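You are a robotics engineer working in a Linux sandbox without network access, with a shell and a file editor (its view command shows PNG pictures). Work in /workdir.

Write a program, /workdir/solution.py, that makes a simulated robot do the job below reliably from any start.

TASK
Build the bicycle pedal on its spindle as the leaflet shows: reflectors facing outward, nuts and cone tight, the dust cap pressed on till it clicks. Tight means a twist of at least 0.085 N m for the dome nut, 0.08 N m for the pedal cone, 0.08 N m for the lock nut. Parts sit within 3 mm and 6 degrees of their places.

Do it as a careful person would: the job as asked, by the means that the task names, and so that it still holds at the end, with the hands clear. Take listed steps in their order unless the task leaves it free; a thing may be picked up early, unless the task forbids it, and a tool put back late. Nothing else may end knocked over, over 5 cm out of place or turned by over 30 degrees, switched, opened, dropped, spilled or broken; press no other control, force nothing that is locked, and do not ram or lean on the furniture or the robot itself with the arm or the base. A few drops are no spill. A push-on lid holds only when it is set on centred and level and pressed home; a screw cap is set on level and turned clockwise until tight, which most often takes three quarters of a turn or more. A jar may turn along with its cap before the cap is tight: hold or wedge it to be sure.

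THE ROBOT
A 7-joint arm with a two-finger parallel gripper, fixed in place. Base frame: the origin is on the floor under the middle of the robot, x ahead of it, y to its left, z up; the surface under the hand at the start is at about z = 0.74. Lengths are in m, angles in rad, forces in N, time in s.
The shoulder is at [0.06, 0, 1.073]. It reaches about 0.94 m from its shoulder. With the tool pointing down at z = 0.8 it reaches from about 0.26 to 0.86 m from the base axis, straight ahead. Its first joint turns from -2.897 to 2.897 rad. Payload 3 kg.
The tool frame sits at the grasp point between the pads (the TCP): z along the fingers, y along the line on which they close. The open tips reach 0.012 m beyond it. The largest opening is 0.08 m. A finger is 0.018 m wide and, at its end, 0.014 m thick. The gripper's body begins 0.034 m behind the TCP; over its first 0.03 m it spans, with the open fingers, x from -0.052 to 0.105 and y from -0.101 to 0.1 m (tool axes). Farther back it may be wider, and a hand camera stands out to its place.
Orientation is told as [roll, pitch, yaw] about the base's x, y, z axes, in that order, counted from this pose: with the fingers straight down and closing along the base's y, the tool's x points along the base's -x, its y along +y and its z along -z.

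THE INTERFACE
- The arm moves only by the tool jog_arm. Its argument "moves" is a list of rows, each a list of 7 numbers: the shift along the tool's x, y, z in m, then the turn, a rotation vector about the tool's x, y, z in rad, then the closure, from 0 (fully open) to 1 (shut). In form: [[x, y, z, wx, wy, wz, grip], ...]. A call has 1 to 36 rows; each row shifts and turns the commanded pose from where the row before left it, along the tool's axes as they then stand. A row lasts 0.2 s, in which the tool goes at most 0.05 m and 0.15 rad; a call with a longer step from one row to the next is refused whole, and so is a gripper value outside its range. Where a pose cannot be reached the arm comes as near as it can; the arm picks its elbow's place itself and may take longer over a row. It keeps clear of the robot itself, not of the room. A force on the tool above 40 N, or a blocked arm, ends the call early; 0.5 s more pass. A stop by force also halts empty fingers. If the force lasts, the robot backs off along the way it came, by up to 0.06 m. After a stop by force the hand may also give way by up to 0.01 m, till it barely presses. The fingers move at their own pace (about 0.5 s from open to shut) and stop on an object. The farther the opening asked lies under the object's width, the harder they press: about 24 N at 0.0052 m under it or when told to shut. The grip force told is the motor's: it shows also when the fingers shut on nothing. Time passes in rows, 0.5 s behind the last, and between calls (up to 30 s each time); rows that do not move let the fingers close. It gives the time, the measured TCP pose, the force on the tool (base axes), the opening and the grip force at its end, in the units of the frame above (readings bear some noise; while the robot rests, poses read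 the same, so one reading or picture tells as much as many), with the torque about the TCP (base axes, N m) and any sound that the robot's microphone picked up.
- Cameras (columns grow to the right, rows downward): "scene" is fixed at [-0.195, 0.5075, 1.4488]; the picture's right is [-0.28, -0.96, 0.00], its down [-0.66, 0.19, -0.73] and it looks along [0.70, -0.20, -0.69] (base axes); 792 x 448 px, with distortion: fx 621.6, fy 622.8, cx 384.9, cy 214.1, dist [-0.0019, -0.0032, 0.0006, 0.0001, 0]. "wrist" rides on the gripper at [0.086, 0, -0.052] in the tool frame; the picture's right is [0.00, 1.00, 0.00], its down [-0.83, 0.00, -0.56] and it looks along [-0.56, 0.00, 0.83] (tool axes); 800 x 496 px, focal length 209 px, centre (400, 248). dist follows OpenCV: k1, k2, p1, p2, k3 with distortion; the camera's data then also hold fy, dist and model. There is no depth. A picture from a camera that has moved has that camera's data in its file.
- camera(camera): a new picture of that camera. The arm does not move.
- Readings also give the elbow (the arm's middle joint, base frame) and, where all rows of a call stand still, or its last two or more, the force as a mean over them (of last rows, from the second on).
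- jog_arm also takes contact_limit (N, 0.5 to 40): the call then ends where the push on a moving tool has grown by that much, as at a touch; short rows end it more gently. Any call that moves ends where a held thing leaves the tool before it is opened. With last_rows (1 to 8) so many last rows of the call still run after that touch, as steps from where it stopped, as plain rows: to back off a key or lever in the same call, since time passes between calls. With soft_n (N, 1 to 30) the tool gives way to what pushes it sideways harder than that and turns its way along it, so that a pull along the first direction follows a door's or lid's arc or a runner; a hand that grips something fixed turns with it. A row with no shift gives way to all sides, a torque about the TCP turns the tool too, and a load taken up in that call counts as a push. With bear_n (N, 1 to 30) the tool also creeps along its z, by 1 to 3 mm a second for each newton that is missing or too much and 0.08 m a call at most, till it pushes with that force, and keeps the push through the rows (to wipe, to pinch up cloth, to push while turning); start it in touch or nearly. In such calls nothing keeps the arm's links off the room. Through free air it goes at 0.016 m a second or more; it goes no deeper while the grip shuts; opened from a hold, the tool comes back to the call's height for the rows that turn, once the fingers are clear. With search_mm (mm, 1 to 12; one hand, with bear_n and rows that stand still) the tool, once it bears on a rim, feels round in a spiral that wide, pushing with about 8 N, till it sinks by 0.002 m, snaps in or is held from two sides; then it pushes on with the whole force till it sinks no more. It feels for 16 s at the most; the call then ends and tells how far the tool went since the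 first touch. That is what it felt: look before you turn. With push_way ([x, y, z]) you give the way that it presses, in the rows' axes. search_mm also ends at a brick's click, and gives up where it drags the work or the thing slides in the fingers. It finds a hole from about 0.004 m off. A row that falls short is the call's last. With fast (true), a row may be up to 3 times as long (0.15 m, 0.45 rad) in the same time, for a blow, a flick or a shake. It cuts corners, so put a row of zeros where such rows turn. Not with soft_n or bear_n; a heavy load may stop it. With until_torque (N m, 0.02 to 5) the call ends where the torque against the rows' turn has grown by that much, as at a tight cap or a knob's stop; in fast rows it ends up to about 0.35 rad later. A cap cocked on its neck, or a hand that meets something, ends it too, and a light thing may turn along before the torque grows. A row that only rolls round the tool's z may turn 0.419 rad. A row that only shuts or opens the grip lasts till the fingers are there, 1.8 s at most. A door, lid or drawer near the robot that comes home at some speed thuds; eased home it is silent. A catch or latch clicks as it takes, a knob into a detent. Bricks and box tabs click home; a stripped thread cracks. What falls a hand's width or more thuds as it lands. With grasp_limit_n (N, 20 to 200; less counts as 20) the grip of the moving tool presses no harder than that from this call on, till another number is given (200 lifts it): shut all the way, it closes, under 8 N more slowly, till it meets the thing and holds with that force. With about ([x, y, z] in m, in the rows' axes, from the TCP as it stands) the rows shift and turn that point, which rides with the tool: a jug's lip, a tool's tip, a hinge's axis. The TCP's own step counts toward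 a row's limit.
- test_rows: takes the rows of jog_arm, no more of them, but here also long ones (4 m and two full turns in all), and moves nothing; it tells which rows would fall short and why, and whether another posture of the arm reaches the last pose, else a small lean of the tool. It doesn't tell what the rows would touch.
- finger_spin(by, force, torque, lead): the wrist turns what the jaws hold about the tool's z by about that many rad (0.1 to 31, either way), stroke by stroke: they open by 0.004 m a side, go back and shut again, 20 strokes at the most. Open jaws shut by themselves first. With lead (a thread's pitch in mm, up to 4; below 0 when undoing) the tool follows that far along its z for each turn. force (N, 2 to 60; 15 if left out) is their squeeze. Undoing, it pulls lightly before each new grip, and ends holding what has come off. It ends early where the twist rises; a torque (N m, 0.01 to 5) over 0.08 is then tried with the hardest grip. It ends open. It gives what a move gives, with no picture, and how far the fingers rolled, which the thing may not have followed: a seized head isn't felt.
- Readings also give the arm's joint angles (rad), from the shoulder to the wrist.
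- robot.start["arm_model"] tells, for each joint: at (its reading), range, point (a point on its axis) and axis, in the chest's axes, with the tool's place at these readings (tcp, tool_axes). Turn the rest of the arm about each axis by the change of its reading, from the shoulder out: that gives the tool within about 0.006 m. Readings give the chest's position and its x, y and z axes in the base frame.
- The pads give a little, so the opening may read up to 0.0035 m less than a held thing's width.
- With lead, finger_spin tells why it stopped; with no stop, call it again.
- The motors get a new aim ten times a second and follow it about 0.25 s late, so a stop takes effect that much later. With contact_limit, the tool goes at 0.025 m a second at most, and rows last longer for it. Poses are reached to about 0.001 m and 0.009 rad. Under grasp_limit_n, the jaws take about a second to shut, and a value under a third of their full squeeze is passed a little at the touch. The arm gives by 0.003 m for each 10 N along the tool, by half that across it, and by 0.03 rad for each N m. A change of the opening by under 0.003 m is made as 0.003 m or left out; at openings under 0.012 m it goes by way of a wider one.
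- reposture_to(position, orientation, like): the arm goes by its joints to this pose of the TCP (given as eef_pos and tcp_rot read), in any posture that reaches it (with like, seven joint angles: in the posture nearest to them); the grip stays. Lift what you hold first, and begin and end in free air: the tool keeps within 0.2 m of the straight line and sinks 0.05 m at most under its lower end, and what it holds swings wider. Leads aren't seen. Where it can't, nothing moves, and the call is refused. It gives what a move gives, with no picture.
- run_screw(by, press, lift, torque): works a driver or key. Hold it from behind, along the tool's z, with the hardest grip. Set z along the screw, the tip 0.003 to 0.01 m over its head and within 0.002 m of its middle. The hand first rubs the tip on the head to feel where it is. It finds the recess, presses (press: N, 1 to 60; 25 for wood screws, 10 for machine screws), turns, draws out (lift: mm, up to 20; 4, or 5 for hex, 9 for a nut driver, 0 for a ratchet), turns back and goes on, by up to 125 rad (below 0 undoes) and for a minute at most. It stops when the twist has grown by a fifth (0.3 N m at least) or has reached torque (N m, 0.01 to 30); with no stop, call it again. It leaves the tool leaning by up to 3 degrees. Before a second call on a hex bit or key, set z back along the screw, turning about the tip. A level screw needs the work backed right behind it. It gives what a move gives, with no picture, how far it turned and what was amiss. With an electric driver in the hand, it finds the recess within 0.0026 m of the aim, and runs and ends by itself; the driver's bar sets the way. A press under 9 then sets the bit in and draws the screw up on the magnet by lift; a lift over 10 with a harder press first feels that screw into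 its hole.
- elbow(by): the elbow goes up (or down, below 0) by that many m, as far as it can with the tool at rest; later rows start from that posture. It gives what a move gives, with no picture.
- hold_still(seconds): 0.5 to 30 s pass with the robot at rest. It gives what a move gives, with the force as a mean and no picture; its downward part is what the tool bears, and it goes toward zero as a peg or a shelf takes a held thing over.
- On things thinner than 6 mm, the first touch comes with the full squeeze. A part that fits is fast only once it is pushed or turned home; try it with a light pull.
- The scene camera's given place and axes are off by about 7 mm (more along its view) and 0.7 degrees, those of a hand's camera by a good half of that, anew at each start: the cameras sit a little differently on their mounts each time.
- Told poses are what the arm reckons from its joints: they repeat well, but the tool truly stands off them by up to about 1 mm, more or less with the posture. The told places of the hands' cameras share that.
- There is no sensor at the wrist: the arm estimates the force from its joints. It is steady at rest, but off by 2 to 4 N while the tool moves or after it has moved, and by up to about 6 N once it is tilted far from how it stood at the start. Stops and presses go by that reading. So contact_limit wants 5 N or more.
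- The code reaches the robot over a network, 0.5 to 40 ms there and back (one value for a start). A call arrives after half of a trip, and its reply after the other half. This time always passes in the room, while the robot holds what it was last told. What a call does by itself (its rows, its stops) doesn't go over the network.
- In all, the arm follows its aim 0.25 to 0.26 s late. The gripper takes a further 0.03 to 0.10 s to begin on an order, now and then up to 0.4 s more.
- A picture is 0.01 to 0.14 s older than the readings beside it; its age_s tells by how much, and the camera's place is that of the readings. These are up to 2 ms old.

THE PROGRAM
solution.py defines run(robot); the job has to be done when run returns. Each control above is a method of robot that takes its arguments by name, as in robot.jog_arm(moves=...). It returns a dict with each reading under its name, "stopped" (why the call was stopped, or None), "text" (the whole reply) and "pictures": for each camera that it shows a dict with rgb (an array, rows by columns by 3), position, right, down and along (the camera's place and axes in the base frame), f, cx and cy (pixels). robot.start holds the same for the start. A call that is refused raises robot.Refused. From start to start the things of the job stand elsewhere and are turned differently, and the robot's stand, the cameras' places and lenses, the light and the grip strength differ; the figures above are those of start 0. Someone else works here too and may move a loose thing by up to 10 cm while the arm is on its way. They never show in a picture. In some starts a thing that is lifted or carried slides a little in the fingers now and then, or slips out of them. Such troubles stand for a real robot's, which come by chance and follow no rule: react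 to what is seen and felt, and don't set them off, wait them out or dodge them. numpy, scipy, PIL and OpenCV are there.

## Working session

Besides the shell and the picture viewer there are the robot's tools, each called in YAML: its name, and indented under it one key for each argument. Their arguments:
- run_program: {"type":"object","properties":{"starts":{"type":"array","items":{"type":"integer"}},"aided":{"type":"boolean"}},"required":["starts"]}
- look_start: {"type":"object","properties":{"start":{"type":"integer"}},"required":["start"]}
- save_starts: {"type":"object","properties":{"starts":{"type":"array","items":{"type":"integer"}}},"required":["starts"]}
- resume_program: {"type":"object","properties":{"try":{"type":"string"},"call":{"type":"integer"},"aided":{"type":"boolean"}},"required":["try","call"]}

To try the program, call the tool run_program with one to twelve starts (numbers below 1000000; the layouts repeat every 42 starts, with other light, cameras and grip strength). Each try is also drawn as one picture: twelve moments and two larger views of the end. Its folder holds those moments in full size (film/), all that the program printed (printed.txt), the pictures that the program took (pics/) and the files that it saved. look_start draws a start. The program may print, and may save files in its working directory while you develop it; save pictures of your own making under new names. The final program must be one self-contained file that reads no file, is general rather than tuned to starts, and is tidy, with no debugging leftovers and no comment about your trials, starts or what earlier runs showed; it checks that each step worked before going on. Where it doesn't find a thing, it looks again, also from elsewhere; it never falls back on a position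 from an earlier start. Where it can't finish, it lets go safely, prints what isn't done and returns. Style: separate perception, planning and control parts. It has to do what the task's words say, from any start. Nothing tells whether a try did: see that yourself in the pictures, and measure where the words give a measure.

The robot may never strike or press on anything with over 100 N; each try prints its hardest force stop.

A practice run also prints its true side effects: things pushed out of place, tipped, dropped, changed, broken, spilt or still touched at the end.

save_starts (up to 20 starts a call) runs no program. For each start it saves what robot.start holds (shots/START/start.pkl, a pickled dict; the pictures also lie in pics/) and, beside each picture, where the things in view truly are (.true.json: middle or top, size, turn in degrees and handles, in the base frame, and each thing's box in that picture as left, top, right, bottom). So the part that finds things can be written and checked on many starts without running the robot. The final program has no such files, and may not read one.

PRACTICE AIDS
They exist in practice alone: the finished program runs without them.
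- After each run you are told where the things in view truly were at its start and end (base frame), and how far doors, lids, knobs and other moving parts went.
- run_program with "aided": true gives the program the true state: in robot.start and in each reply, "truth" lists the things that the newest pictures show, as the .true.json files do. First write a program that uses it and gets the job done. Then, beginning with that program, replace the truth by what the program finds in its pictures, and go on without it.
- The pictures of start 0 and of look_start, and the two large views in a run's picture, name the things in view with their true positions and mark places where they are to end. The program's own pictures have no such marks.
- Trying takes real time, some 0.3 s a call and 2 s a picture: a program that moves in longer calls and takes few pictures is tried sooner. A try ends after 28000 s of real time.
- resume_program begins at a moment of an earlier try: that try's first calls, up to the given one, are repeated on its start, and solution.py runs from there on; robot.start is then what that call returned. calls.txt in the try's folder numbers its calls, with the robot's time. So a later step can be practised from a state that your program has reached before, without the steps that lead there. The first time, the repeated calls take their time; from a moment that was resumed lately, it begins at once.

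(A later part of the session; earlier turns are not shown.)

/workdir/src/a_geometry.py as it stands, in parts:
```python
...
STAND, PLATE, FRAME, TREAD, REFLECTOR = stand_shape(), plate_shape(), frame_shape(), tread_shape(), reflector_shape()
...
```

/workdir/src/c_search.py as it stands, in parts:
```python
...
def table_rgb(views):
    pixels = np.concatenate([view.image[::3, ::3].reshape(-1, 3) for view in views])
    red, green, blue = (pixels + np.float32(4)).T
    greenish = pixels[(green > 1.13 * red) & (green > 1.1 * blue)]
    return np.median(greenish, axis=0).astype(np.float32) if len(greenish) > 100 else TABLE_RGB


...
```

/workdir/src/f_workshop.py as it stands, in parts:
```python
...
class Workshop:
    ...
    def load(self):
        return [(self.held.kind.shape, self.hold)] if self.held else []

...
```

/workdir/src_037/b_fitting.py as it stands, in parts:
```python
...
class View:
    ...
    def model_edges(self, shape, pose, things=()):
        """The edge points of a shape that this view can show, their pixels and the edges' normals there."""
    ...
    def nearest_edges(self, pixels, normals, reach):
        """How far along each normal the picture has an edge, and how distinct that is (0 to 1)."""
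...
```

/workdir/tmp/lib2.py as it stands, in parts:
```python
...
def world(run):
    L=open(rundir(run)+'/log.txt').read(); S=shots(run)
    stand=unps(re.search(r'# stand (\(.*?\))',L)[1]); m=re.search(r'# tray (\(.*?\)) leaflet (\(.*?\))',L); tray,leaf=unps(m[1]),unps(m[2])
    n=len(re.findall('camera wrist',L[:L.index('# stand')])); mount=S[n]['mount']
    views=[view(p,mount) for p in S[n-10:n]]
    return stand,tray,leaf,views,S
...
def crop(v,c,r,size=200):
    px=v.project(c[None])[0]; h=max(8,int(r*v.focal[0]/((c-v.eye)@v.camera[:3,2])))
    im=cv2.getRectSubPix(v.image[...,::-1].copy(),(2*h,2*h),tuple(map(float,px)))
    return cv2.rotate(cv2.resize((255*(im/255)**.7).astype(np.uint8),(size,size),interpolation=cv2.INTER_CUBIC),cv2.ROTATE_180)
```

```bash
cd /workdir; cat src/b_fitting.py; cat tmp/c8.py; cat tmp/lib3.py; cat lg.sh
```

```text
# ======================================================================================
# Perception
# ======================================================================================

class View:
    """A picture with its camera. For the hand camera, also the tool's pose and the jaws' opening."""

    def __init__(self, picture, mount=None, gap=None):
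        self.image = np.ascontiguousarray(picture["rgb"], np.uint8)
        self.focal = np.array([picture["f"], picture.get("fy", picture["f"])])
        self.centre = np.array([picture["cx"], picture["cy"]]) - 0.5
        axes = np.array([picture["right"], picture["down"], picture["along"]]).T
        self.camera = make_pose(axes, 1000 * np.asarray(picture["position"]))
        self.hand = []
        if mount is not None:
            self.tool = self.camera @ inv(CAMERA_MOUNT)
            self.camera = self.tool @ mount
            self.hand = [(hand_shape(round(gap)), self.tool)]

    @property
    def eye(self):
        return self.camera[:3, 3]

    def project(self, points):
        local = (points - self.eye) @ self.camera[:3, :3]
        return local[..., :2] / local[..., 2:].clip(min=1e-3) * self.focal + self.centre

    def frames(self, pixels, border=3):
        return ((pixels >= border) & (pixels < np.array(self.image.shape[1::-1]) - 1 - border)).all(-1)

    def blocked(self, points, things):
        hidden = np.zeros(len(points), bool)
        for shape, pose in [*self.hand, *things]:
            back = inv(pose)
            hidden |= shape.hides(carry(back, points), carry(back, self.eye), grow=0.5)
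        return hidden

    def silhouettes(self, things):
        """The picture's mask of the hand and the things."""
        mask = np.zeros(self.image.shape[:2], np.uint8)
        for shape, pose in [*self.hand, *things]:
            for points in shape.wireframes:
                points = carry(pose, points)
                points = points[(points - self.eye) @ self.camera[:3, 2] > 2]
                if len(points) > 2:
                    cv2.fillConvexPoly(mask, cv2.convexHull(self.project(points).round().astype(np.int32)), 1)
        return cv2.dilate(mask, np.ones((5, 5)))

    def model_edges(self, shape, pose, things=()):
        """The edge points of a shape that this view can show, their pixels and the edges' normals there."""
        eye = carry(inv(pose), self.eye)
        local, tangents = shape.edges(eye)
        points = carry(pose, local)
        pixels = self.project(points)
        along = self.project(carry(pose, local + 0.1 * tangents)) - pixels
        normals = along[:, ::-1] * [1, -1] / norm(along, axis=1, keepdims=True).clip(min=1e-9)
        shown = self.frames(pixels) & ~shape.hides(local, eye) & ~self.blocked(points, things)
        return points[shown], pixels[shown], normals[shown]

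    def nearest_edges(self, pixels, normals, reach):
        """How far along each normal the picture has an edge, and how distinct that is (0 to 1)."""
        steps = np.arange(-reach - 2, reach + 2.01, 0.25)
        sideways = normals[:, ::-1] * [-1, 1]
        profile = 0
        for offset in (-0.8, 0, 0.8):
            places = (pixels + offset * sideways)[:, None] + steps[:, None] * normals[:, None]
            profile += cv2.remap(self.image, places.astype(np.float32), None, cv2.INTER_CUBIC,
                                 borderMode=cv2.BORDER_REPLICATE) / np.float32(3)
        slope = 4 * norm(gaussian_filter1d(profile, 2.0, axis=1, order=1), axis=2)
        before, middle, after, steps = slope[:, :-2], slope[:, 1:-1], slope[:, 2:], steps[1:-1]
        peaks = (middle >= before) & (middle > after) & (middle > 3) & (abs(steps) <= reach)
        merit = peaks * np.sqrt(middle) * np.exp(-0.72 * (steps / reach) ** 2)
        best = np.arange(len(pixels)), merit.argmax(1)
        a, b, c = before[best], middle[best], after[best]
        offsets = steps[best[1]] + 0.125 * (a - c) / np.minimum(a - 2 * b + c, -1e-6)
        return offsets.clip(-reach, reach), peaks[best] * b ** 2 / (b ** 2 + 100)


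def nudged(pose, step):
    """The pose shifted along, and turned about, the base's axes at its own origin."""
    return shift(*(pose[:3, 3] + step[:3])) @ turn(*step[3:]) @ shift(*-pose[:3, 3]) @ pose


def edge_equations(view, shape, pose, things, reach):
    """Edge misses in pixels, their weights, and their derivatives by the shape's and the camera's pose."""
    points, pixels, normals = view.model_edges(shape, pose, things)
    if len(points) == 0:
        return np.zeros(0), np.zeros(0), np.zeros((0, 12))
    misses, weights = view.nearest_edges(pixels, normals, reach)
    local = carry(inv(view.camera), points)
    across = normals * view.focal / local[:, 2:]
    by_local = np.c_[across, -(across * local[:, :2]).sum(1) / local[:, 2]]
    by_point = by_local @ view.camera[:3, :3].T
    return misses, weights, np.c_[by_point, np.cross(points - pose[:3, 3], by_point),
                                  -by_local, -np.cross(local, by_local)]


def robust_step(misses, weights, slopes, reach, sigma, so_far):
    """The parameter step that best explains the edge misses, held back by a prior of the given spread."""
    step = np.zeros(len(sigma))
    for _ in range(5):
        trust = weights / (1 + ((misses - slopes @ step) / (reach / 4)) ** 2) / (reach / 2) ** 2
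        normal = (slopes.T * trust) @ slopes + np.diag(sigma ** -2.0)
        step = np.linalg.solve(normal, (slopes.T * trust) @ misses - so_far / sigma ** 2)
    return step


ON_TABLE = np.array([20, 20, 0.02, 1e-5, 1e-5, 0.5])
ROUND_ABOUT = np.c_[np.r_[polygon(2, 6), polygon(4, 12)], np.zeros(18)]
FINE, COARSE = (2.5, 2, 1.5, 1.5), (6, 5, 4, 3, 2.5, 2, 1.5, 1.5)


def fit_pose(shape, guess, views, sigma=ON_TABLE, reaches=FINE, things=(), axes=np.eye(3), pivot=np.eye(4)):
    """Pulls a shape's edges onto those of the pictures.

    sigma is the guess's spread along axes, and about axes through the shape's own point pivot.
    """
    basis = np.kron(np.eye(2), axes)
    total = np.zeros(6)
    for reach in (*reaches, None):
        pose = nudged(guess @ pivot, basis @ total) @ inv(pivot)
        if reach is None:
            return pose
        misses, weights, slopes = map(np.concatenate, zip(*(edge_equations(v, shape, pose, things, reach)
                                                            for v in views)))
        slopes[:, 3:6] -= np.cross((pose @ pivot - pose)[:3, 3], slopes[:, :3])
        total += robust_step(misses, weights, slopes[:, :6] @ basis, reach, np.asarray(sigma, float), total)


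def agreement(shape, pose, views, things=()):
    """The share of a shape's edges that the pictures show where they should be (0 to 1)."""
    misses, weights, _ = map(np.concatenate, zip(*(edge_equations(v, shape, pose, things, 1.5) for v in views)))
    return np.sum(np.sqrt(weights) * np.exp(-(misses / 0.8) ** 2)) / max(len(misses), 25)


def best_of(results):
    return max(results, key=lambda result: result[-1], default=(None, 0.0))


def best_fit(shape, guesses, views, sigma, things=(), restarts=(), bonus=lambda pose: 0, **how):
    """The pose that agrees best, a bonus counted in, and its agreement.

    A fit may catch on a neighbouring edge, so the best ones are begun anew, shifted by each of the restarts.
    """
    def fitted(guess, reaches):
        pose = fit_pose(shape, guess, views, sigma, reaches, things, **how)
        return pose, agreement(shape, pose, views, things) + bonus(pose)

    def leaders(count):
        return [pose for pose, _ in sorted(results, key=lambda result: -result[1])[:count]]

    results = [fitted(guess, reaches) for guess in guesses for reaches in ((5, 3.5, 2.5), (2.5, 2))]
    results += [fitted(shift(*restart) @ pose, (2.5, 2)) for pose in leaders(2) for restart in restarts]
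    pose, merit = best_of(fitted(pose, FINE) for pose in leaders(4))
    return pose, merit - bonus(pose)


def fit_mount(stand, mount, views, reaches, swing):
    """Pulls the stand's pose and the hand camera's mount onto the views; returns both, and their agreement."""
    sigma = np.array([20, 20, 0.02, 1e-5, 1e-5, 0.5, 10, 10, 10, swing, swing, swing])
    total = np.zeros(12)
    for reach in (*reaches, None):
        pose, true_mount = nudged(stand, total[:6]), mount @ shift(*total[6:9]) @ turn(*total[9:])
        for view in views:
            view.camera = view.tool @ true_mount
        if reach is None:
            return pose, true_mount, agreement(STAND, pose, views)
        misses, weights, slopes = map(np.concatenate, zip(*(edge_equations(v, STAND, pose, (), reach)
                                                            for v in views)))
        total += robust_step(misses, weights, slopes, reach, sigma, total)


def calibrate(stand, near, far):
    """Finds the stand's pose and the hand camera's true mount together, from views round the stand and from afar."""
    guesses = [CAMERA_MOUNT @ shift(x, y, z) for x in (-4, 0, 4) for y in (-4, 0, 4) for z in (-7, 0, 7)]
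    rough = sorted((fit_mount(stand, mount, near, (5, 4, 3, 2.5), 3e-4) for mount in guesses), key=lambda r: -r[2])
    stand, mount, _ = best_of(fit_mount(*result[:2], near, (3, 2.5, 2, 1.5), 0.002) for result in rough[:4])
    return fit_mount(stand, mount, near + far, (2.5, 2, 2, 1.5, 1.5, 1.5), 0.01)
exec(open('/workdir/tmp/lib3.py').read())
rows=[]
NAME={'frame':'pedal frame','tread':'rubber tread','cone':'pedal cone','reflector':'pedal reflector','ball race':'pedal ball race'}
for d in sorted(glob.glob('/workdir/runs/03[4-7]_*')+glob.glob('/workdir/runs/042_*')):
    run=d.split('/')[-1]
    try: S=shots(run)
    except Exception as e: continue
    for ii,m in events(run,r'confirm (.*?) (\(.*?\)) moved (\S+) (\S+)'):
        k,sc=KINDS[m[1]],float(m[4])
        if sc>.55 or sc==0: continue
        pose=unps(m[2]); p=S[ii[-1]]
        T=[t for t in p['truth'] or [] if t['name']==NAME.get(k.name,k.name)]
        # the log does not tell whether the axis points up or down
        c=[pose,pose.copy()]; n=pose[:3,2]*[1,1,-1]; X=np.cross(np.cross(n,pose[:3,0]),n); X/=norm(X); c[1][:3,:3]=np.c_[X,np.cross(n,X),n]
        err,pose,t=min([(norm(carry(q,k.shape.middle)-1000*np.array(t['centre'])),q,t) for q in c for t in T],key=lambda r:r[0],default=(99,pose,None))
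        v=view(p); ev=Evidence([v]); pts=carry(pose,own_points(k,np.eye(4)))
        col=colour_shares(ev,k.colour,pts)[0]; mt=ev.match(part_pattern(k,0),pose[None])[0]
        rows.append((run,k.name,sc,err,col,mt,np.degrees(tilt_of(pose)),t['tilt'] if t else -1))
pickle.dump(rows,open('tmp/conf.pkl','wb'))
print(len(rows))
for r in sorted(rows,key=lambda r:r[2]):
    if r[2]<.44 or r[3]>3.5: print('%s %-9s %.2f err %4.1f col %.2f match %.2f tilt %.0f/%d'%(r[0][1:3]+r[0][9:],*r[1:]))
exec(open('/workdir/tmp/lib2.py').read())
def log(run): return open(rundir(run)+'/log.txt').read()
def shop_of(run):
    stand,tray,leaf,views,S=world(run); L=log(run)
    shop=Workshop(None); shop.stand,shop.tray,shop.leaflet=stand,tray,leaf
    shop.evidence=Evidence(views); shop.table=table_top(shop.evidence,stand[:3,3])
    shop.parts=[Part(k,tray@p,p,stowed=True) for k,p in TRAY_PLACES]+[Part(KINDS[m[1]],unps(m[2])) for m in re.finditer(r'# found (.*?) (\(.*?\))',L)][:8]
    shop.background=Evidence(views,shop.obstacles()[3:])
    return shop,S
def events(run,pat):
    """(last shots, match) for each log line matching"""
    cur=[]
    for l in log(run).split('\n'):
        m=re.search(r'camera wrist shot (\d+)',l)
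        if m: cur.append(int(m[1]))
        m=re.search(pat,l)
        if m: yield cur[-3:],m
def arr(t): return np.array(list(map(float,t.split())))
def topmap(things,centre,r=200,sc=1.5,extra=()):
    im=np.full((int(2*r*sc),)*2+(3,),255,np.uint8)
    def px(p): return ((np.c_[-(p[:,1]-centre[1]),-(p[:,0]-centre[0])]+r)*sc).astype(np.int32)
    for lst,col in ((things,(90,90,90)),(extra,(0,0,255))):
        for sh,P in lst:
            for c in sh.corners: cv2.polylines(im,[cv2.convexHull(px(carry(P,c)))],True,col,1)
    cv2.rectangle(im,(0,0),im.shape[:2],(0,0,0),1); return im
# usage: lg.sh run_start [from-regex] [lines]
grep "^#" runs/$1/log.txt | grep -v "lead\|tray\|edges\|elbow\|at rest\|in flight\|seen tread\|#  frame\|orange\|  line\|flat\|spin 0\|found\|pressed" | awk -v r="${2:-.}" '$0~r{p=1} p' | sed -E 's/([0-9])\.[0-9]+ /\1 /; s/([0-9])\.[0-9][0-9] /\1 /; s/([0-9])\.[0-9][0-9] yaw/\1 yaw/; s/^# *//' | cut -c1-110 | head -${3:-40}
```

```bash
cd /workdir; python3 - <<'E'
import pickle
rows=pickle.load(open('tmp/conf.pkl','rb'))
print(len(rows))
for r in sorted(rows,key=lambda r:r[2]):
    if r[2]<.47 or r[3]>3.5: print('%s %-9s %.2f err %4.1f col %.2f match %.2f tilt %.0f/%d'%(r[0][1:3]+r[0][9:],*r[1:]))
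E
```

```text
177
3530 lock nut  0.10 err 375.3 col 0.00 match 0.00 tilt 97/0
3524 frame     0.11 err 56.8 col 0.16 match 0.07 tilt 74/0
3424 reflector 0.12 err 19.8 col 0.37 match 0.23 tilt 90/90
3537 frame     0.12 err 805.7 col 0.00 match -0.02 tilt 131/92
3536 reflector 0.15 err 20.0 col 0.34 match 0.18 tilt 92/90
3430 reflector 0.18 err 13.1 col 0.36 match 0.12 tilt 93/90
4291 reflector 0.18 err 19.0 col 0.37 match 0.19 tilt 91/90
3754 ball race 0.21 err 61.7 col 0.00 match 0.00 tilt 0/0
3530 dust cap  0.22 err 91.5 col 0.86 match 0.39 tilt 88/94
3426 reflector 0.23 err 66.6 col 0.00 match 0.00 tilt 103/90
3426 reflector 0.23 err 44.8 col 0.00 match -0.03 tilt 0/90
3533 tread     0.24 err 20.1 col 0.45 match 0.03 tilt 122/90
3533 tread     0.25 err 20.8 col 0.94 match 0.17 tilt 4/90
3754 ball race 0.26 err 47.1 col 0.07 match 0.02 tilt 58/0
3530 lock nut  0.27 err 23.1 col 0.00 match 0.00 tilt 142/0
3681 tread     0.27 err  7.6 col 0.60 match 0.14 tilt 0/0
42100 cone      0.28 err 59.3 col 0.00 match 0.00 tilt 0/0
3524 reflector 0.30 err 12.9 col 0.57 match 0.25 tilt 90/90
3772 ball race 0.31 err 15.0 col 0.10 match 0.01 tilt 0/0
3783 dust cap  0.31 err 68.2 col 0.00 match 0.00 tilt 0/0
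3530 lock nut  0.33 err 35.0 col 0.12 match -0.06 tilt 90/0
3672 dust cap  0.34 err  8.5 col 0.78 match 0.23 tilt 0/0
3772 dust cap  0.35 err 83.6 col 0.00 match -0.00 tilt 0/0
3420 reflector 0.36 err 43.8 col 0.00 match -0.04 tilt 1/90
3432 frame     0.37 err  3.7 col 0.38 match -0.06 tilt 94/93
3672 dust cap  0.37 err 15.7 col 0.84 match 0.23 tilt 1/180
3683 dome nut  0.37 err 70.0 col 0.00 match 0.00 tilt 0/0
3432 reflector 0.38 err 29.0 col 0.35 match 0.15 tilt 13/90
3754 ball race 0.38 err 39.4 col 0.00 match -0.00 tilt 69/0
42100 dust cap  0.38 err  1.1 col 0.97 match 0.47 tilt 0/0
42100 dust cap  0.39 err  0.9 col 0.99 match 0.51 tilt 0/0
3432 reflector 0.40 err 36.1 col 0.99 match 0.55 tilt 1/90
3672 end plate 0.40 err  5.8 col 0.65 match 0.31 tilt 0/0
42100 tread     0.40 err  1.1 col 1.00 match 0.40 tilt 0/0
42100 dust cap  0.40 err  1.1 col 0.97 match 0.47 tilt 0/0
42100 dust cap  0.40 err  0.8 col 0.99 match 0.50 tilt 0/0
42100 dust cap  0.40 err  0.8 col 0.97 match 0.46 tilt 0/0
42100 dust cap  0.40 err  1.0 col 0.96 match 0.45 tilt 0/0
4289 end plate 0.40 err 15.6 col 0.15 match 0.05 tilt 94/90
3420 reflector 0.41 err 41.9 col 0.62 match 0.20 tilt 1/90
3429 dome nut  0.41 err 59.1 col 0.00 match 0.00 tilt 0/0
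3511 reflector 0.41 err  2.7 col 0.96 match 0.54 tilt 0/179
42100 dust cap  0.41 err  1.1 col 0.97 match 0.46 tilt 0/0
4294 dust cap  0.41 err  0.4 col 0.98 match 0.43 tilt 0/0
3430 reflector 0.42 err 35.4 col 0.95 match 0.60 tilt 4/90
3430 reflector 0.42 err 37.0 col 0.54 match 0.32 tilt 1/90
3677 dome nut  0.42 err 57.4 col 0.00 match 0.00 tilt 0/0
3754 ball race 0.42 err 529.1 col 0.00 match 0.00 tilt 62/0
42100 tread     0.42 err  1.2 col 1.00 match 0.38 tilt 0/0
42100 tread     0.42 err  1.0 col 1.00 match 0.38 tilt 0/0
42100 dust cap  0.42 err  0.8 col 0.97 match 0.47 tilt 0/0
42100 dust cap  0.42 err  1.0 col 0.97 match 0.46 tilt 0/0
3424 reflector 0.43 err 30.3 col 0.98 match 0.50 tilt 18/90
3430 reflector 0.43 err 34.8 col 0.93 match 0.59 tilt 2/90
3511 reflector 0.43 err  2.6 col 0.96 match 0.58 tilt 0/179
3672 end plate 0.43 err 10.5 col 0.67 match 0.32 tilt 0/0
3743 cone      0.43 err 81.7 col 0.00 match 0.00 tilt 0/0
42100 tread     0.43 err  1.1 col 1.00 match 0.43 tilt 0/0
42100 tread     0.43 err  0.7 col 1.00 match 0.36 tilt 0/0
4290 dome nut  0.43 err 63.1 col 0.00 match 0.00 tilt 0/0
3430 reflector 0.44 err 35.4 col 0.96 match 0.55 tilt 4/90
42100 dust cap  0.44 err  1.0 col 0.97 match 0.47 tilt 0/0
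4292 dust cap  0.44 err  1.5 col 0.96 match 0.47 tilt 0/0
4294 dust cap  0.44 err  0.4 col 0.96 match 0.43 tilt 0/0
3431 tread     0.45 err  9.5 col 0.92 match 0.43 tilt 1/0
42100 tread     0.45 err  0.8 col 1.00 match 0.37 tilt 0/0
3424 reflector 0.46 err 31.2 col 1.00 match 0.47 tilt 15/90
3511 lock nut  0.46 err 63.9 col 0.00 match 0.00 tilt 0/0
4292 dust cap  0.46 err  1.3 col 0.93 match 0.42 tilt 0/0
4289 end plate 0.47 err 15.6 col 0.28 match 0.10 tilt 93/90
3431 tread     0.48 err  9.2 col 0.96 match 0.40 tilt 1/0
3432 reflector 0.48 err 35.3 col 0.96 match 0.60 tilt 3/90
3432 reflector 0.48 err 32.6 col 0.92 match 0.59 tilt 9/90
3432 reflector 0.49 err 33.9 col 0.99 match 0.50 tilt 9/90
3424 reflector 0.50 err 28.1 col 0.74 match 0.44 tilt 22/90
3424 reflector 0.50 err 29.0 col 0.88 match 0.42 tilt 159/90
3424 reflector 0.50 err 27.2 col 0.40 match 0.15 tilt 156/90
3426 reflector 0.50 err 70.7 col 0.00 match 0.00 tilt 102/90
3432 reflector 0.50 err 33.4 col 0.77 match 0.45 tilt 12/90
3524 reflector 0.50 err  9.5 col 0.28 match 0.10 tilt 90/90
3424 reflector 0.51 err 34.0 col 0.95 match 0.59 tilt 3/90
3430 reflector 0.51 err 34.8 col 0.95 match 0.57 tilt 2/90
3754 ball race 0.51 err 39.2 col 0.00 match 0.00 tilt 69/0
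4298 frame     0.52 err  4.7 col 0.05 match -0.13 tilt 93/93
3424 reflector 0.53 err 31.1 col 0.90 match 0.56 tilt 14/90
3432 reflector 0.53 err 33.3 col 0.97 match 0.54 tilt 2/90
3432 reflector 0.53 err 34.0 col 1.00 match 0.49 tilt 10/90
3681 lock nut  0.53 err 57.4 col 0.00 match 0.00 tilt 0/0
3755 reflector 0.55 err 17.2 col 0.97 match 0.54 tilt 36/73
3775 ball race 0.55 err  6.1 col 0.21 match 0.02 tilt 123/0
```

```bash
cd /workdir; sh lg.sh 042_start89 "INJECTED" 200 | tail -75
```

```text
lowered to [-0 -0  0.42] [ 1.2 -1.3  3.8] False
STEP reflector
confirm reflector (391 494 749 yaw -53.2 tilt -0.4 1.0) moved 0.3 0.87
confirm reflector (391 495 749 yaw -53.5 tilt -0.4 0.7) moved 0.5 0.80
took reflector gap 15 lean 1 twist -110 hold (-0 -0.01 -58 yaw -1.6 tilt -0.2 0.3)
INJECTED reflector 10 [305. 539. 894.]
SETBACK the part has left the fingers [305. 539. 894.]
neighbour lock nut moved 0 0.71
SIGHTING reflector [305. 540. 740.] (266 516 750 yaw 93.3 tilt 56.5 -9.3) 1.09
SIGHTING reflector [-181.  946.  740.] (-192 975 730 yaw -42.7 tilt 35.0 -32.9) 0.22
accept reflector (266 516 750 yaw 93.3 tilt 56.5 -9.3) 1.09
confirm reflector (267 515 754 yaw 177.4 tilt 56.6 -8.8) moved 3.5 0.67
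confirm reflector (266 515 750 yaw -13.4 tilt 56.6 -8.9) moved 3.4 0.68
confirm reflector (266 515 750 yaw -13.4 tilt 56.6 -8.9) moved 0.1 0.69
took reflector gap 14 lean -17 twist -76 hold (-5 0.28 -16 yaw 179.7 tilt 54.7 -0.5)
WAY OUT [ 0.  0. 13.]
WAY OUT [-0. 15.  0.]
put down reflector (169 417 740 yaw -105.0 tilt -55.7 13.5) lean -17
confirm reflector (170 418 741 yaw -87.5 tilt -55.7 13.5) moved 1.5 0.90
confirm reflector (170 417 741 yaw 1.7 tilt -55.7 13.5) moved 0.7 0.66
took reflector gap 14 lean -50 twist 84 hold (-22 0.86 -48 yaw -180.0 tilt 37.2 -0.9)
put down reflector (156 413 740 yaw -14.9 tilt 0.4 0.6) lean 40
SIGHTING reflector [156. 413. 740.] (93 430 741 yaw 158.9 tilt 55.5 -14.3) 1.12
accept reflector (93 430 741 yaw 158.9 tilt 55.5 -14.3) 1.12
confirm reflector (92 430 741 yaw 21.7 tilt 55.5 -14.4) moved 1.0 0.87
confirm reflector (92 430 741 yaw 141.5 tilt 55.5 -14.2) moved 0.1 0.85
took reflector gap 14 lean -50 twist -93 hold (-21 -0.37 -48 yaw 180.0 tilt 36.8 0.7)
put down reflector (129 471 740 yaw -127.3 tilt -0.7 0.3) lean 40
SIGHTING reflector [129. 471. 740.] (128 470 739 yaw -128.0 tilt -0.1 0.1) 1.24
accept reflector (128 470 739 yaw -128.0 tilt -0.1 0.1) 1.24
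confirm reflector (128 470 739 yaw -127.4 tilt 0.5 0.6) moved 0.1 0.92
confirm reflector (128 470 739 yaw -127.6 tilt 0.6 0.6) moved 0.1 0.90
took reflector gap 15 lean 1 twist 151 hold (0 0.69 -58 yaw -1.5 tilt -0.5 -0.4)
lowered to [ 0 -0 17.98] [ 2.7 -0.4  0. ] False
seen reflector (-0 0 0 yaw 0.0 tilt 0.0 0.0) 0.96
STEP reflector
confirm reflector (363 533 749 yaw 124.9 tilt 0.2 0.1) moved 0.5 0.80
confirm reflector (362 533 749 yaw 125.4 tilt 0.3 -0.0) moved 0.3 0.76
took reflector gap 15 lean -0 twist -115 hold (0 0.24 -58 yaw 180.0 tilt -0.4 -0.0)
lowered to [-0 -0 17.79] [0.4 0.1 0.3] False
seen reflector (0 0 0 yaw 0.0 tilt -0.0 -0.0) 1.25
STEP end plate
confirm end plate (331 468 761 yaw -54.9 tilt 0.0 -0.0) moved 0.4 0.86
confirm end plate (331 468 761 yaw -54.8 tilt 0.0 -0.0) moved 0.7 0.72
took end plate gap 30 lean 0 twist 65 hold (-0 0.38 -7 yaw -179.7 tilt 0.6 -0.1)
INJECTED end plate 4 [275. 519. 911.]
SETBACK the part has left the fingers [275. 519. 911.]
SIGHTING end plate [275. 518. 740.] (308 489 756 yaw 119.9 tilt -23.5 -10.8) 1.36
accept end plate (308 489 756 yaw 119.9 tilt -23.5 -10.8) 1.36
confirm end plate (308 490 755 yaw 119.8 tilt -22.8 -10.5) moved 0.8 0.86
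confirm end plate (308 489 756 yaw 120.0 tilt -22.9 -10.4) moved 0.6 0.81
SETBACK the jaws closed to 4 mm on the end plate [324. 462. 765.]
neighbour dome nut moved 0 0.75
SIGHTING end plate [309. 490. 740.] (192 604 746 yaw 26.5 tilt -33.9 17.3) 0.61
neighbour dome nut moved 0 0.76
SIGHTING end plate [192. 605. 740.] (303 510 767 yaw 118.9 tilt -49.0 -29.3) 0.92
SIGHTING end plate [269. 226. 740.] (339 478 761 yaw -54.7 tilt 0.0 -0.0) 0.43
SIGHTING end plate [191. 310. 740.] (344 474 761 yaw -63.1 tilt 0.0 -0.0) 0.23
neighbour cone moved 0 0.81
SIGHTING end plate [ 41. 460. 740.] (150 332 740 yaw 37.5 tilt 0.0 0.0) 0.43
accept end plate (303 510 767 yaw 118.9 tilt -49.0 -29.3) 0.92
confirm end plate (302 508 767 yaw 126.1 tilt -45.5 -34.7) moved 2.7 0.47
confirm end plate (302 508 766 yaw 126.6 tilt -44.7 -35.6) moved 1.6 0.40
SETBACK the end plate is not where it was [290. 519. 810.]
SIGHTING end plate [303. 508. 740.] (324 484 765 yaw 10.8 tilt 31.3 14.1) 0.50
SIGHTING end plate [158. 316. 740.] (347 478 761 yaw -61.8 tilt 0.0 -0.0) 0.06
SIGHTING end plate [263. 247. 740.] (345 481 761 yaw -59.1 tilt 0.0 0.0) 0.33
neighbour dust cap moved 0 0.62
neighbour cone moved 0 0.74
SIGHTING end plate [ 56. 697. 740.] (334 480 761 yaw -56.6 tilt 0.0 0.0) 0.59
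SIGHTING end plate [-199.  694.  740.] (344 480 761 yaw -61.1 tilt 0.0 0.0) 0.00
SIGHTING end plate [-85. 580. 740.] (344 492 761 yaw -76.1 tilt 0.0 -0.0) 0.48
neighbour dome nut moved 0 0.73
SIGHTING end plate [218. 592. 740.] (194 604 753 yaw 64.7 tilt -43.4 32.9) 0.43
EXC Traceback (most recent call last):
```

```bash
cd /workdir; for d in runs/03[4-7]_* runs/042_*; do echo -n "$(basename $d) "; grep "^# stand" $d/log.txt | grep -o "cal [0-9.]*" | tr '\n' ' '; grep "^# found" $d/log.txt | head -8 | awk '{print $3,$NF}' | sort -k2 -n | head -3 | tr '\n' ';'; echo " n=$(awk '/STEP|confirm/{exit} /^# found/{n++} END{print n}' $d/log.txt)"; done; echo; cat runs/03[4-7]_*/log.txt runs/042_*/log.txt | grep "^#  seen" | awk '{print $3, $NF}' | awk '$2<0.72 && $2>0.45' | sort -k2 -n | tr '\n' ';'
```

```text
034_start20 cal 0.70 dust 1.18;tread 1.31;tread 1.36; n=8
034_start21 cal 0.65 tread 0.95;frame 1.23;cone 1.29; n=8
034_start24 cal 0.71 frame 1.17;dust 1.31;tread 1.33; n=8
034_start26 cal 0.68 tread 1.02;frame 1.08;cone 1.16; n=8
034_start29 cal 0.66 dust 1.17;tread 1.17;frame 1.21; n=8
034_start30 cal 0.61 dust 1.11;frame 1.23;tread 1.27; n=8
034_start31 cal 0.71 tread 1.01;dust 1.25;tread 1.27; n=8
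034_start32 cal 0.61 dome 1.04;tread 1.17;frame 1.19; n=8
035_start11 cal 0.61 frame 1.11;tread 1.18;tread 1.21; n=8
035_start21 cal 0.66 frame 1.24;tread 1.25;cone 1.28; n=8
035_start24 cal 0.72 frame 1.15;dust 1.29;tread 1.32; n=8
035_start30 cal 0.61 dust 1.08;frame 1.23;tread 1.27; n=8
035_start32 cal 0.61 dome 1.02;tread 1.19;tread 1.20; n=8
035_start33 cal 0.60 frame 1.00;dust 1.08;tread 1.14; n=8
035_start36 cal 0.73 frame 1.34;dust 1.40;tread 1.41; n=8
035_start37 cal 0.72 frame 1.15;dust 1.29;tread 1.34; n=8
036_start44 cal 0.69 dust 1.35;frame 1.38;tread 1.46; n=8
036_start53 cal 0.64 frame 1.14;tread 1.27;tread 1.28; n=8
036_start72 cal 0.70 dust 1.10;frame 1.30;tread 1.32; n=8
036_start76 cal 0.74 dust 1.28;tread 1.35;frame 1.38; n=8
036_start77 cal 0.71 frame 1.17;tread 1.26;dust 1.30; n=8
036_start79 cal 0.70 frame 1.09;dust 1.20;tread 1.27; n=8
036_start80 cal 0.73 dust 1.35;tread 1.38;tread 1.38; n=8
036_start81 cal 0.71 tread 1.14;frame 1.27;dust 1.29; n=8
036_start82 cal 0.68 dust 1.25;frame 1.33;cone 1.39; n=8
036_start83 cal 0.68 frame 1.28;tread 1.28;tread 1.30; n=8
037_start43 cal 0.68 tread 1.28;dust 1.36;tread 1.37; n=8
037_start46 cal 0.74 frame 1.09;dust 1.28;tread 1.41; n=8
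037_start51 cal 0.72 frame 1.28;dust 1.35;tread 1.39; n=8
037_start54 cal 0.63 frame 0.97;tread 1.18;dust 1.22; n=8
037_start55 cal 0.67 frame 1.19;dust 1.24;tread 1.31; n=8
037_start63 cal 0.63 tread 0.89;frame 1.23;dust 1.29; n=8
037_start66 cal 0.64 frame 1.13;dust 1.16;tread 1.18; n=8
037_start72 cal 0.69 dust 1.11;frame 1.29;cone 1.37; n=8
037_start75 cal 0.69 frame 1.01;dust 1.14;tread 1.34; n=8
037_start83 cal 0.69 frame 1.26;tread 1.30;tread 1.31; n=8
042_start100 cal 0.52 frame 0.86;tread 0.92;tread 1.14; n=8
042_start84 cal 0.67 frame 1.13;dust 1.27;tread 1.28; n=8
042_start87 cal 0.55 dust 1.07;cone 1.16;frame 1.18; n=8
042_start89 cal 0.70 dust 1.26;tread 1.32;tread 1.32; n=8
042_start90 cal 0.63 frame 1.17;dust 1.25;tread 1.29; n=8
042_start91 cal 0.67 frame 1.21;dust 1.30;tread 1.30; n=8
042_start92 cal 0.60 frame 1.02;dust 1.13;tread 1.23; n=8
042_start94 cal 0.54 tread 1.13;tread 1.14;frame 1.20; n=8
042_start98 cal 0.63 tread 1.19;frame 1.20;dust 1.23; n=8
042_start99 cal 0.71 dust 1.24;frame 1.27;cone 1.35; n=8

lock 0.51;
```

```bash
cd /workdir; sh lg.sh 042_start94 "INJECTED" 300 | tail -48
```

```text
STEP tread
confirm tread (572 463 739 yaw -62.2 tilt 0.0 -0.0) moved 2.1 0.64
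confirm tread (572 463 739 yaw -62.2 tilt 0.0 -0.0) moved 0.1 0.58
took tread gap 22 lean 0 twist 76 hold (3 0.55 -70 yaw 179.7 tilt -0.1 -0.5)
INJECTED tread 8 [668. 256. 955.]
SETBACK the part has left the fingers [668. 256. 955.]
SIGHTING tread [667. 259. 740.] (643 310 739 yaw -78.7 tilt -0.0 -0.0) 1.08
neighbour cone moved 0 0.68
neighbour dome nut moved 0 0.64
SIGHTING tread [498. 140. 740.] False 0.00
SIGHTING tread [699. 680. 740.] (697 658 755 yaw 71.0 tilt 33.5 46.5) 0.34
SIGHTING tread [ 528. -106.  740.] False 0.00
accept tread (643 310 739 yaw -78.7 tilt -0.0 -0.0) 1.08
confirm tread (643 310 739 yaw -77.3 tilt -0.0 -0.0) moved 0.4 0.68
confirm tread (643 310 739 yaw -77.3 tilt -0.0 -0.0) moved 0.0 0.65
took tread gap 22 lean -0 twist 75 hold (-0 -0.05 -69 yaw -178.7 tilt 0.1 0.2)
lowered to [ 0  0 -0.31] [ 1.4 -1.8  4.3] False
STEP reflector
confirm reflector (778 21 749 yaw -90.8 tilt -0.5 0.2) moved 0.8 0.72
confirm reflector (778 21 749 yaw -90.4 tilt -0.6 0.6) moved 0.2 0.69
took reflector gap 15 lean 1 twist -92 hold (0 0.16 -58 yaw 0.4 tilt -0.9 -0.0)
INJECTED reflector 4 [764.  62. 894.]
SETBACK the part has left the fingers [764.  62. 894.]
SIGHTING reflector [765.  62. 740.] (813 67 744 yaw -97.6 tilt 1.4 -57.3) 1.25
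accept reflector (813 67 744 yaw -97.6 tilt 1.4 -57.3) 1.25
LAST RESORT reflector
confirm reflector (813 67 744 yaw -47.0 tilt 1.8 -57.3) moved 0.5 0.88
confirm reflector (813 67 744 yaw -47.1 tilt 1.8 -57.3) moved 0.0 0.88
SETBACK the hand does not come down to the part [818.  38. 764.]
LAST RESORT reflector
confirm reflector (813 67 744 yaw -70.7 tilt 2.0 -57.3) moved 0.4 0.90
confirm reflector (813 67 744 yaw -65.9 tilt 2.0 -57.3) moved 0.0 0.90
SETBACK the hand does not come down to the part [818.  38. 754.]
LAST RESORT reflector
confirm reflector (813 67 744 yaw 15.5 tilt 1.8 -57.3) moved 0.3 0.91
confirm reflector (813 67 744 yaw 16.9 tilt 1.8 -57.3) moved 0.0 0.91
SETBACK the hand does not come down to the part [818.  38. 754.]
LAST RESORT reflector
confirm reflector (813 67 744 yaw 75.0 tilt 1.8 -57.3) moved 0.2 0.92
confirm reflector (813 67 744 yaw 81.0 tilt 1.8 -57.3) moved 0.0 0.92
SETBACK the hand does not come down to the part [818.  38. 754.]
LAST RESORT reflector
SETBACK there is no way to take the reflector [695. 208. 912.]
LAST RESORT reflector
SETBACK there is no way to take the reflector [721. 207. 912.]
LAST RESORT reflector
SETBACK there is no way to take the reflector [696. 207. 912.]
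EXC Traceback (most recent call last):
```

```bash
cd /workdir; cat tmp/lib2.py | head -60; cat src/e_arm.py
```

```text
exec(open('/workdir/tmp/lib.py').read())
def world(run):
    L=open(rundir(run)+'/log.txt').read(); S=shots(run)
    stand=unps(re.search(r'# stand (\(.*?\))',L)[1]); m=re.search(r'# tray (\(.*?\)) leaflet (\(.*?\))',L); tray,leaf=unps(m[1]),unps(m[2])
    n=len(re.findall('camera wrist',L[:L.index('# stand')])); mount=S[n]['mount']
    views=[view(p,mount) for p in S[n-10:n]]
    return stand,tray,leaf,views,S
def drops(kinds=None):
    out=[]
    for d in sorted(glob.glob('/workdir/runs/030_*')):
        run=d.split('/')[-1]
        for l in open(d+'/log.txt'):
            m=re.match(r'# DROP (.*?) shots (\d+) (\d+) from (\[.*?\]) (.*)',l)
            if m and (not kinds or m[1] in kinds):
                t=eval(m[5])
                if t['centre'][2]>.7: out.append((run,KINDS[m[1]],int(m[2]),int(m[3]),t))
    return out
def crop(v,c,r,size=200):
    px=v.project(c[None])[0]; h=max(8,int(r*v.focal[0]/((c-v.eye)@v.camera[:3,2])))
    im=cv2.getRectSubPix(v.image[...,::-1].copy(),(2*h,2*h),tuple(map(float,px)))
    return cv2.rotate(cv2.resize((255*(im/255)**.7).astype(np.uint8),(size,size),interpolation=cv2.INTER_CUBIC),cv2.ROTATE_180)


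# ======================================================================================
# Control
# ======================================================================================

class Unfinished(Exception):
    """The job cannot be finished."""


class Setback(Exception):
    """A step went wrong in a way that another attempt may mend."""


class NoGrasp(Setback):
    """The hand cannot get at a part in the way that is needed."""


class Dropped(Setback):
    def __str__(self):
        return "the part has left the fingers"


class Arm:
    """Moves the hand to poses in the base frame, keeping track of the pose last commanded."""

    def __init__(self, robot):
        self.robot, self.reading = robot, robot.start
        self.mount = CAMERA_MOUNT
        self.closure = float(np.clip(1 - self.gap / OPEN, 0, 1)) if self.reading["grasp_force"] < 5 else 1.0
        self.offset = np.zeros(3)
        self.aim = self.measured

    @property
    def gap(self):
        return 1000 * self.reading["finger_gap"]

    @property
    def force(self):
        return np.array(self.reading["wrist_force"])

    @property
    def measured(self):
        """The tool's pose by the last reading, shifted into the frame in which the hand camera is told."""
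        axes = Rotation.from_euler("xyz", self.reading["tcp_rot"]).as_matrix() @ POINTING_DOWN[:3, :3]
        return make_pose(axes, 1000 * np.array(self.reading["eef_pos"]) + self.offset)

    def call(self, control, **arguments):
        try:
            return getattr(self.robot, control)(**arguments)
        except self.robot.Refused as refusal:
            raise Setback(f"the robot refused a call: {refusal}") from refusal

    def look(self):
        view = View(self.call("camera", camera="wrist")["pictures"]["wrist"], self.mount, self.gap)
        change = 0.8 * (view.tool - self.measured)[:3, 3]
        self.offset = self.offset + change
        self.aim = shift(*change) @ self.aim
        return view

    def rows_to(self, goals, stride, sweep):
        """Rows that lead straight from goal to goal, and the commanded pose after each."""
        rows, poses = [], [self.aim]
        for goal in goals:
            start = poses[-1]
            count = path_length(start, goal, stride, sweep)
            for share in np.arange(1, count + 1) / count:
                step = inv(poses[-1]) @ between(start, goal, share)
                slide, swing = step[:3, 3].round(1), rotvec(step).round(3)
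                rows.append([*map(float, slide / 1000), *map(float, swing), self.closure])
                poses.append(poses[-1] @ shift(*slide) @ turn(*swing))
        return rows, poses

    def can_reach(self, *goals):
        rows = self.rows_to(goals, 200, 0.6)[0]
        with suppress(Setback):
            return "every row is in reach" in self.call("test_rows", moves=rows[:36])["text"]
        return False

    def raise_elbow(self):
        """The elbow drifts aside as the arm works, while the plans count on its being up."""
        way = wrist_of(self.aim) - SHOULDER
        aside = (1000 * np.array(self.reading["elbow"]) - SHOULDER) @ [-way[1], way[0], 0] / norm(way[:2])
        if abs(aside) > 60:
            self.reading = self.call("elbow", by=0.2)
            note('  elbow %.0f -> %.0f' % (aside, (1000 * np.array(self.reading["elbow"]) - SHOULDER) @ [-way[1], way[0], 0] / norm(way[:2])), (self.measured - self.aim)[:3, 3].round(1))  #D

    def move(self, *goals, stride=40.0, sweep=0.14, sync=True, **limits):
        """Returns whether the hand came to the last goal without a stop."""
        rows, poses = self.rows_to(goals, stride, sweep)
        for first in range(0, len(rows), 36):
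            self.reading = self.call("jog_arm", moves=rows[first:first + 36], **limits)
            stop = self.reading["stopped"]
            if stop:
                self.aim = self.stop_pose(poses[first:first + 37]) if "row's line" in stop else self.measured
                if "left the tool" in stop:
                    raise Dropped
                return False
        self.aim = poses[-1]
        slack = (self.measured - self.aim)[:3, 3]
        self.aim = shift(*(0.3 * slack * (sync and norm(slack) < 1.5))) @ self.aim
        return True

    def stop_pose(self, poses):
        """After a touch, the commanded pose is that point of the rows' path which lies nearest to the tool."""
        measured, options = self.measured, []
        for start, end in zip(poses, poses[1:]):
            way, rest = (np.r_[step[:3, 3], 100 * rotvec(step)] for step in (inv(start) @ end, inv(start) @ measured))
            share = np.clip(way @ rest / max(way @ way, 1e-9), 0, 1)
            options.append((norm(rest - share * way), between(start, end, share)))
        miss, pose = min(options, key=lambda option: option[0])
        return pose if miss < 3 else measured

    def go(self, *goals, **options):
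        """Moves through free air, and makes sure of having arrived."""
        for _ in range(3):
            if not self.move(*goals, goals[-1], **options):
                raise Setback(f"the arm was stopped: {self.reading['stopped']}")
            miss = inv(self.aim) @ self.measured
            if norm(miss[:3, 3]) < 1.6 and norm(rotvec(miss)) < 0.013:
                return
            self.aim, goals = self.measured, goals[-1:]
        if norm(miss[:3, 3]) > 4:
            raise Setback("the arm does not reach its goal")

    def reach_down(self, goal):
        """Lowers the open hand round a part, gently."""
        for _ in range(2):
            if self.move(goal, goal, goal, stride=4, contact_limit=9):
                break
        if norm((self.measured - goal)[:3, 3]) > 2.5:
            raise Setback("the hand does not come down to the part")

    def press(self, goal, most):
        """Pushes down harder and harder at a pose, up to that many N. Returns whether something has clicked."""
        for depth in np.arange(0, 14, 1.5):
            free = self.move(shift(z=-depth) @ goal, shift(z=-depth) @ goal, stride=1.5, sync=False)
            note('  pressed', self.reading.get('heard'), self.force, (self.measured - goal)[:3, 3].round(1))  #D
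            if "snap" in self.reading.get("heard", ""):
                return True
            if not free or self.force[2] > most or (self.measured - goal)[2, 3] < -3:
                break
        return False

    def jaws(self, gap):
        self.closure = float(np.clip(1 - gap / OPEN, 0, 1))
        self.reading = self.call("jog_arm", moves=[[0.0] * 6 + [self.closure]])

    def roll(self, angle):
        self.move(self.aim @ turn(z=angle), self.aim @ turn(z=angle))

    def strokes(self, count, angle, start):
        """Turns a nut clockwise stroke by stroke, beginning and ending with open jaws at the pose start."""
        def rows(roll, closure):
            return [[0.0] * 6 + [closure]] + [[0.0] * 5 + [roll / 3, closure]] * 3 + [[0.0] * 6 + [closure]]

        for first in range(0, count, 3):
            stroke = rows(angle, 1.0) + rows(-angle, self.closure)
            self.reading = self.call("jog_arm", moves=stroke * min(3, count - first))
            if "thud" in self.reading.get("heard", ""):
                raise Setback("something has fallen")
            if self.reading["stopped"]:
                self.aim = self.measured
                self.jaws(OPEN * (1 - self.closure))
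            self.go(start)

    def spin(self, start, **how):
        """A stroke of the robot's own nut turning, which ends with open jaws. Returns whether the twist was reached."""
        self.go(start)
        self.reading = self.call("finger_spin", **how)
        self.aim, self.closure = self.measured, float(np.clip(1 - self.gap / OPEN, 0, 1))
        note('  spin', how['torque'], self.reading['text'][self.reading['text'].find('fingers rolled'):][:64].replace('\n', ' '))  #D
        return "twist at the wrist rose" in self.reading["text"]
```

```bash
cd /workdir; cat > tmp/c9.py <<'E'
exec(open('/workdir/tmp/lib3.py').read())
ims=[]
for run in ['042_start100','042_start94','042_start87','042_start89']:
    stand,tray,leaf,views,S=world(run)
    v=views[4]
    ims.append(crop(v,stand[:3,3]+[0,0,20],110,400))
    # edge strength statistics on the stand
    bs=[]
    for v in views[3:9]:
        pts,px,n=v.model_edges(STAND,stand); off,w=v.nearest_edges(px,n,1.5); bs.append((np.mean(np.sqrt(w)),np.mean(np.exp(-(off/.8)**2)[w>0]),np.mean(w>0)))
    print(run,np.mean(bs,0).round(2),table_rgb(views), 'noise',np.median(abs(cv2.Laplacian(views[0].image[...,1].astype(np.float32),-1))))
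cv2.imwrite('tmp/m1.png',np.hstack(ims))
E
python3 tmp/c9.py
```

```text
042_start100 [0.77 0.65 0.93] [105. 128. 104.] noise 2.0
042_start94 [0.77 0.66 0.94] [104. 125. 102.] noise 3.0
042_start87 [0.79 0.65 0.95] [ 94. 120. 105.] noise 3.0
042_start89 [0.91 0.77 0.99] [111. 138. 113.] noise 4.0
```

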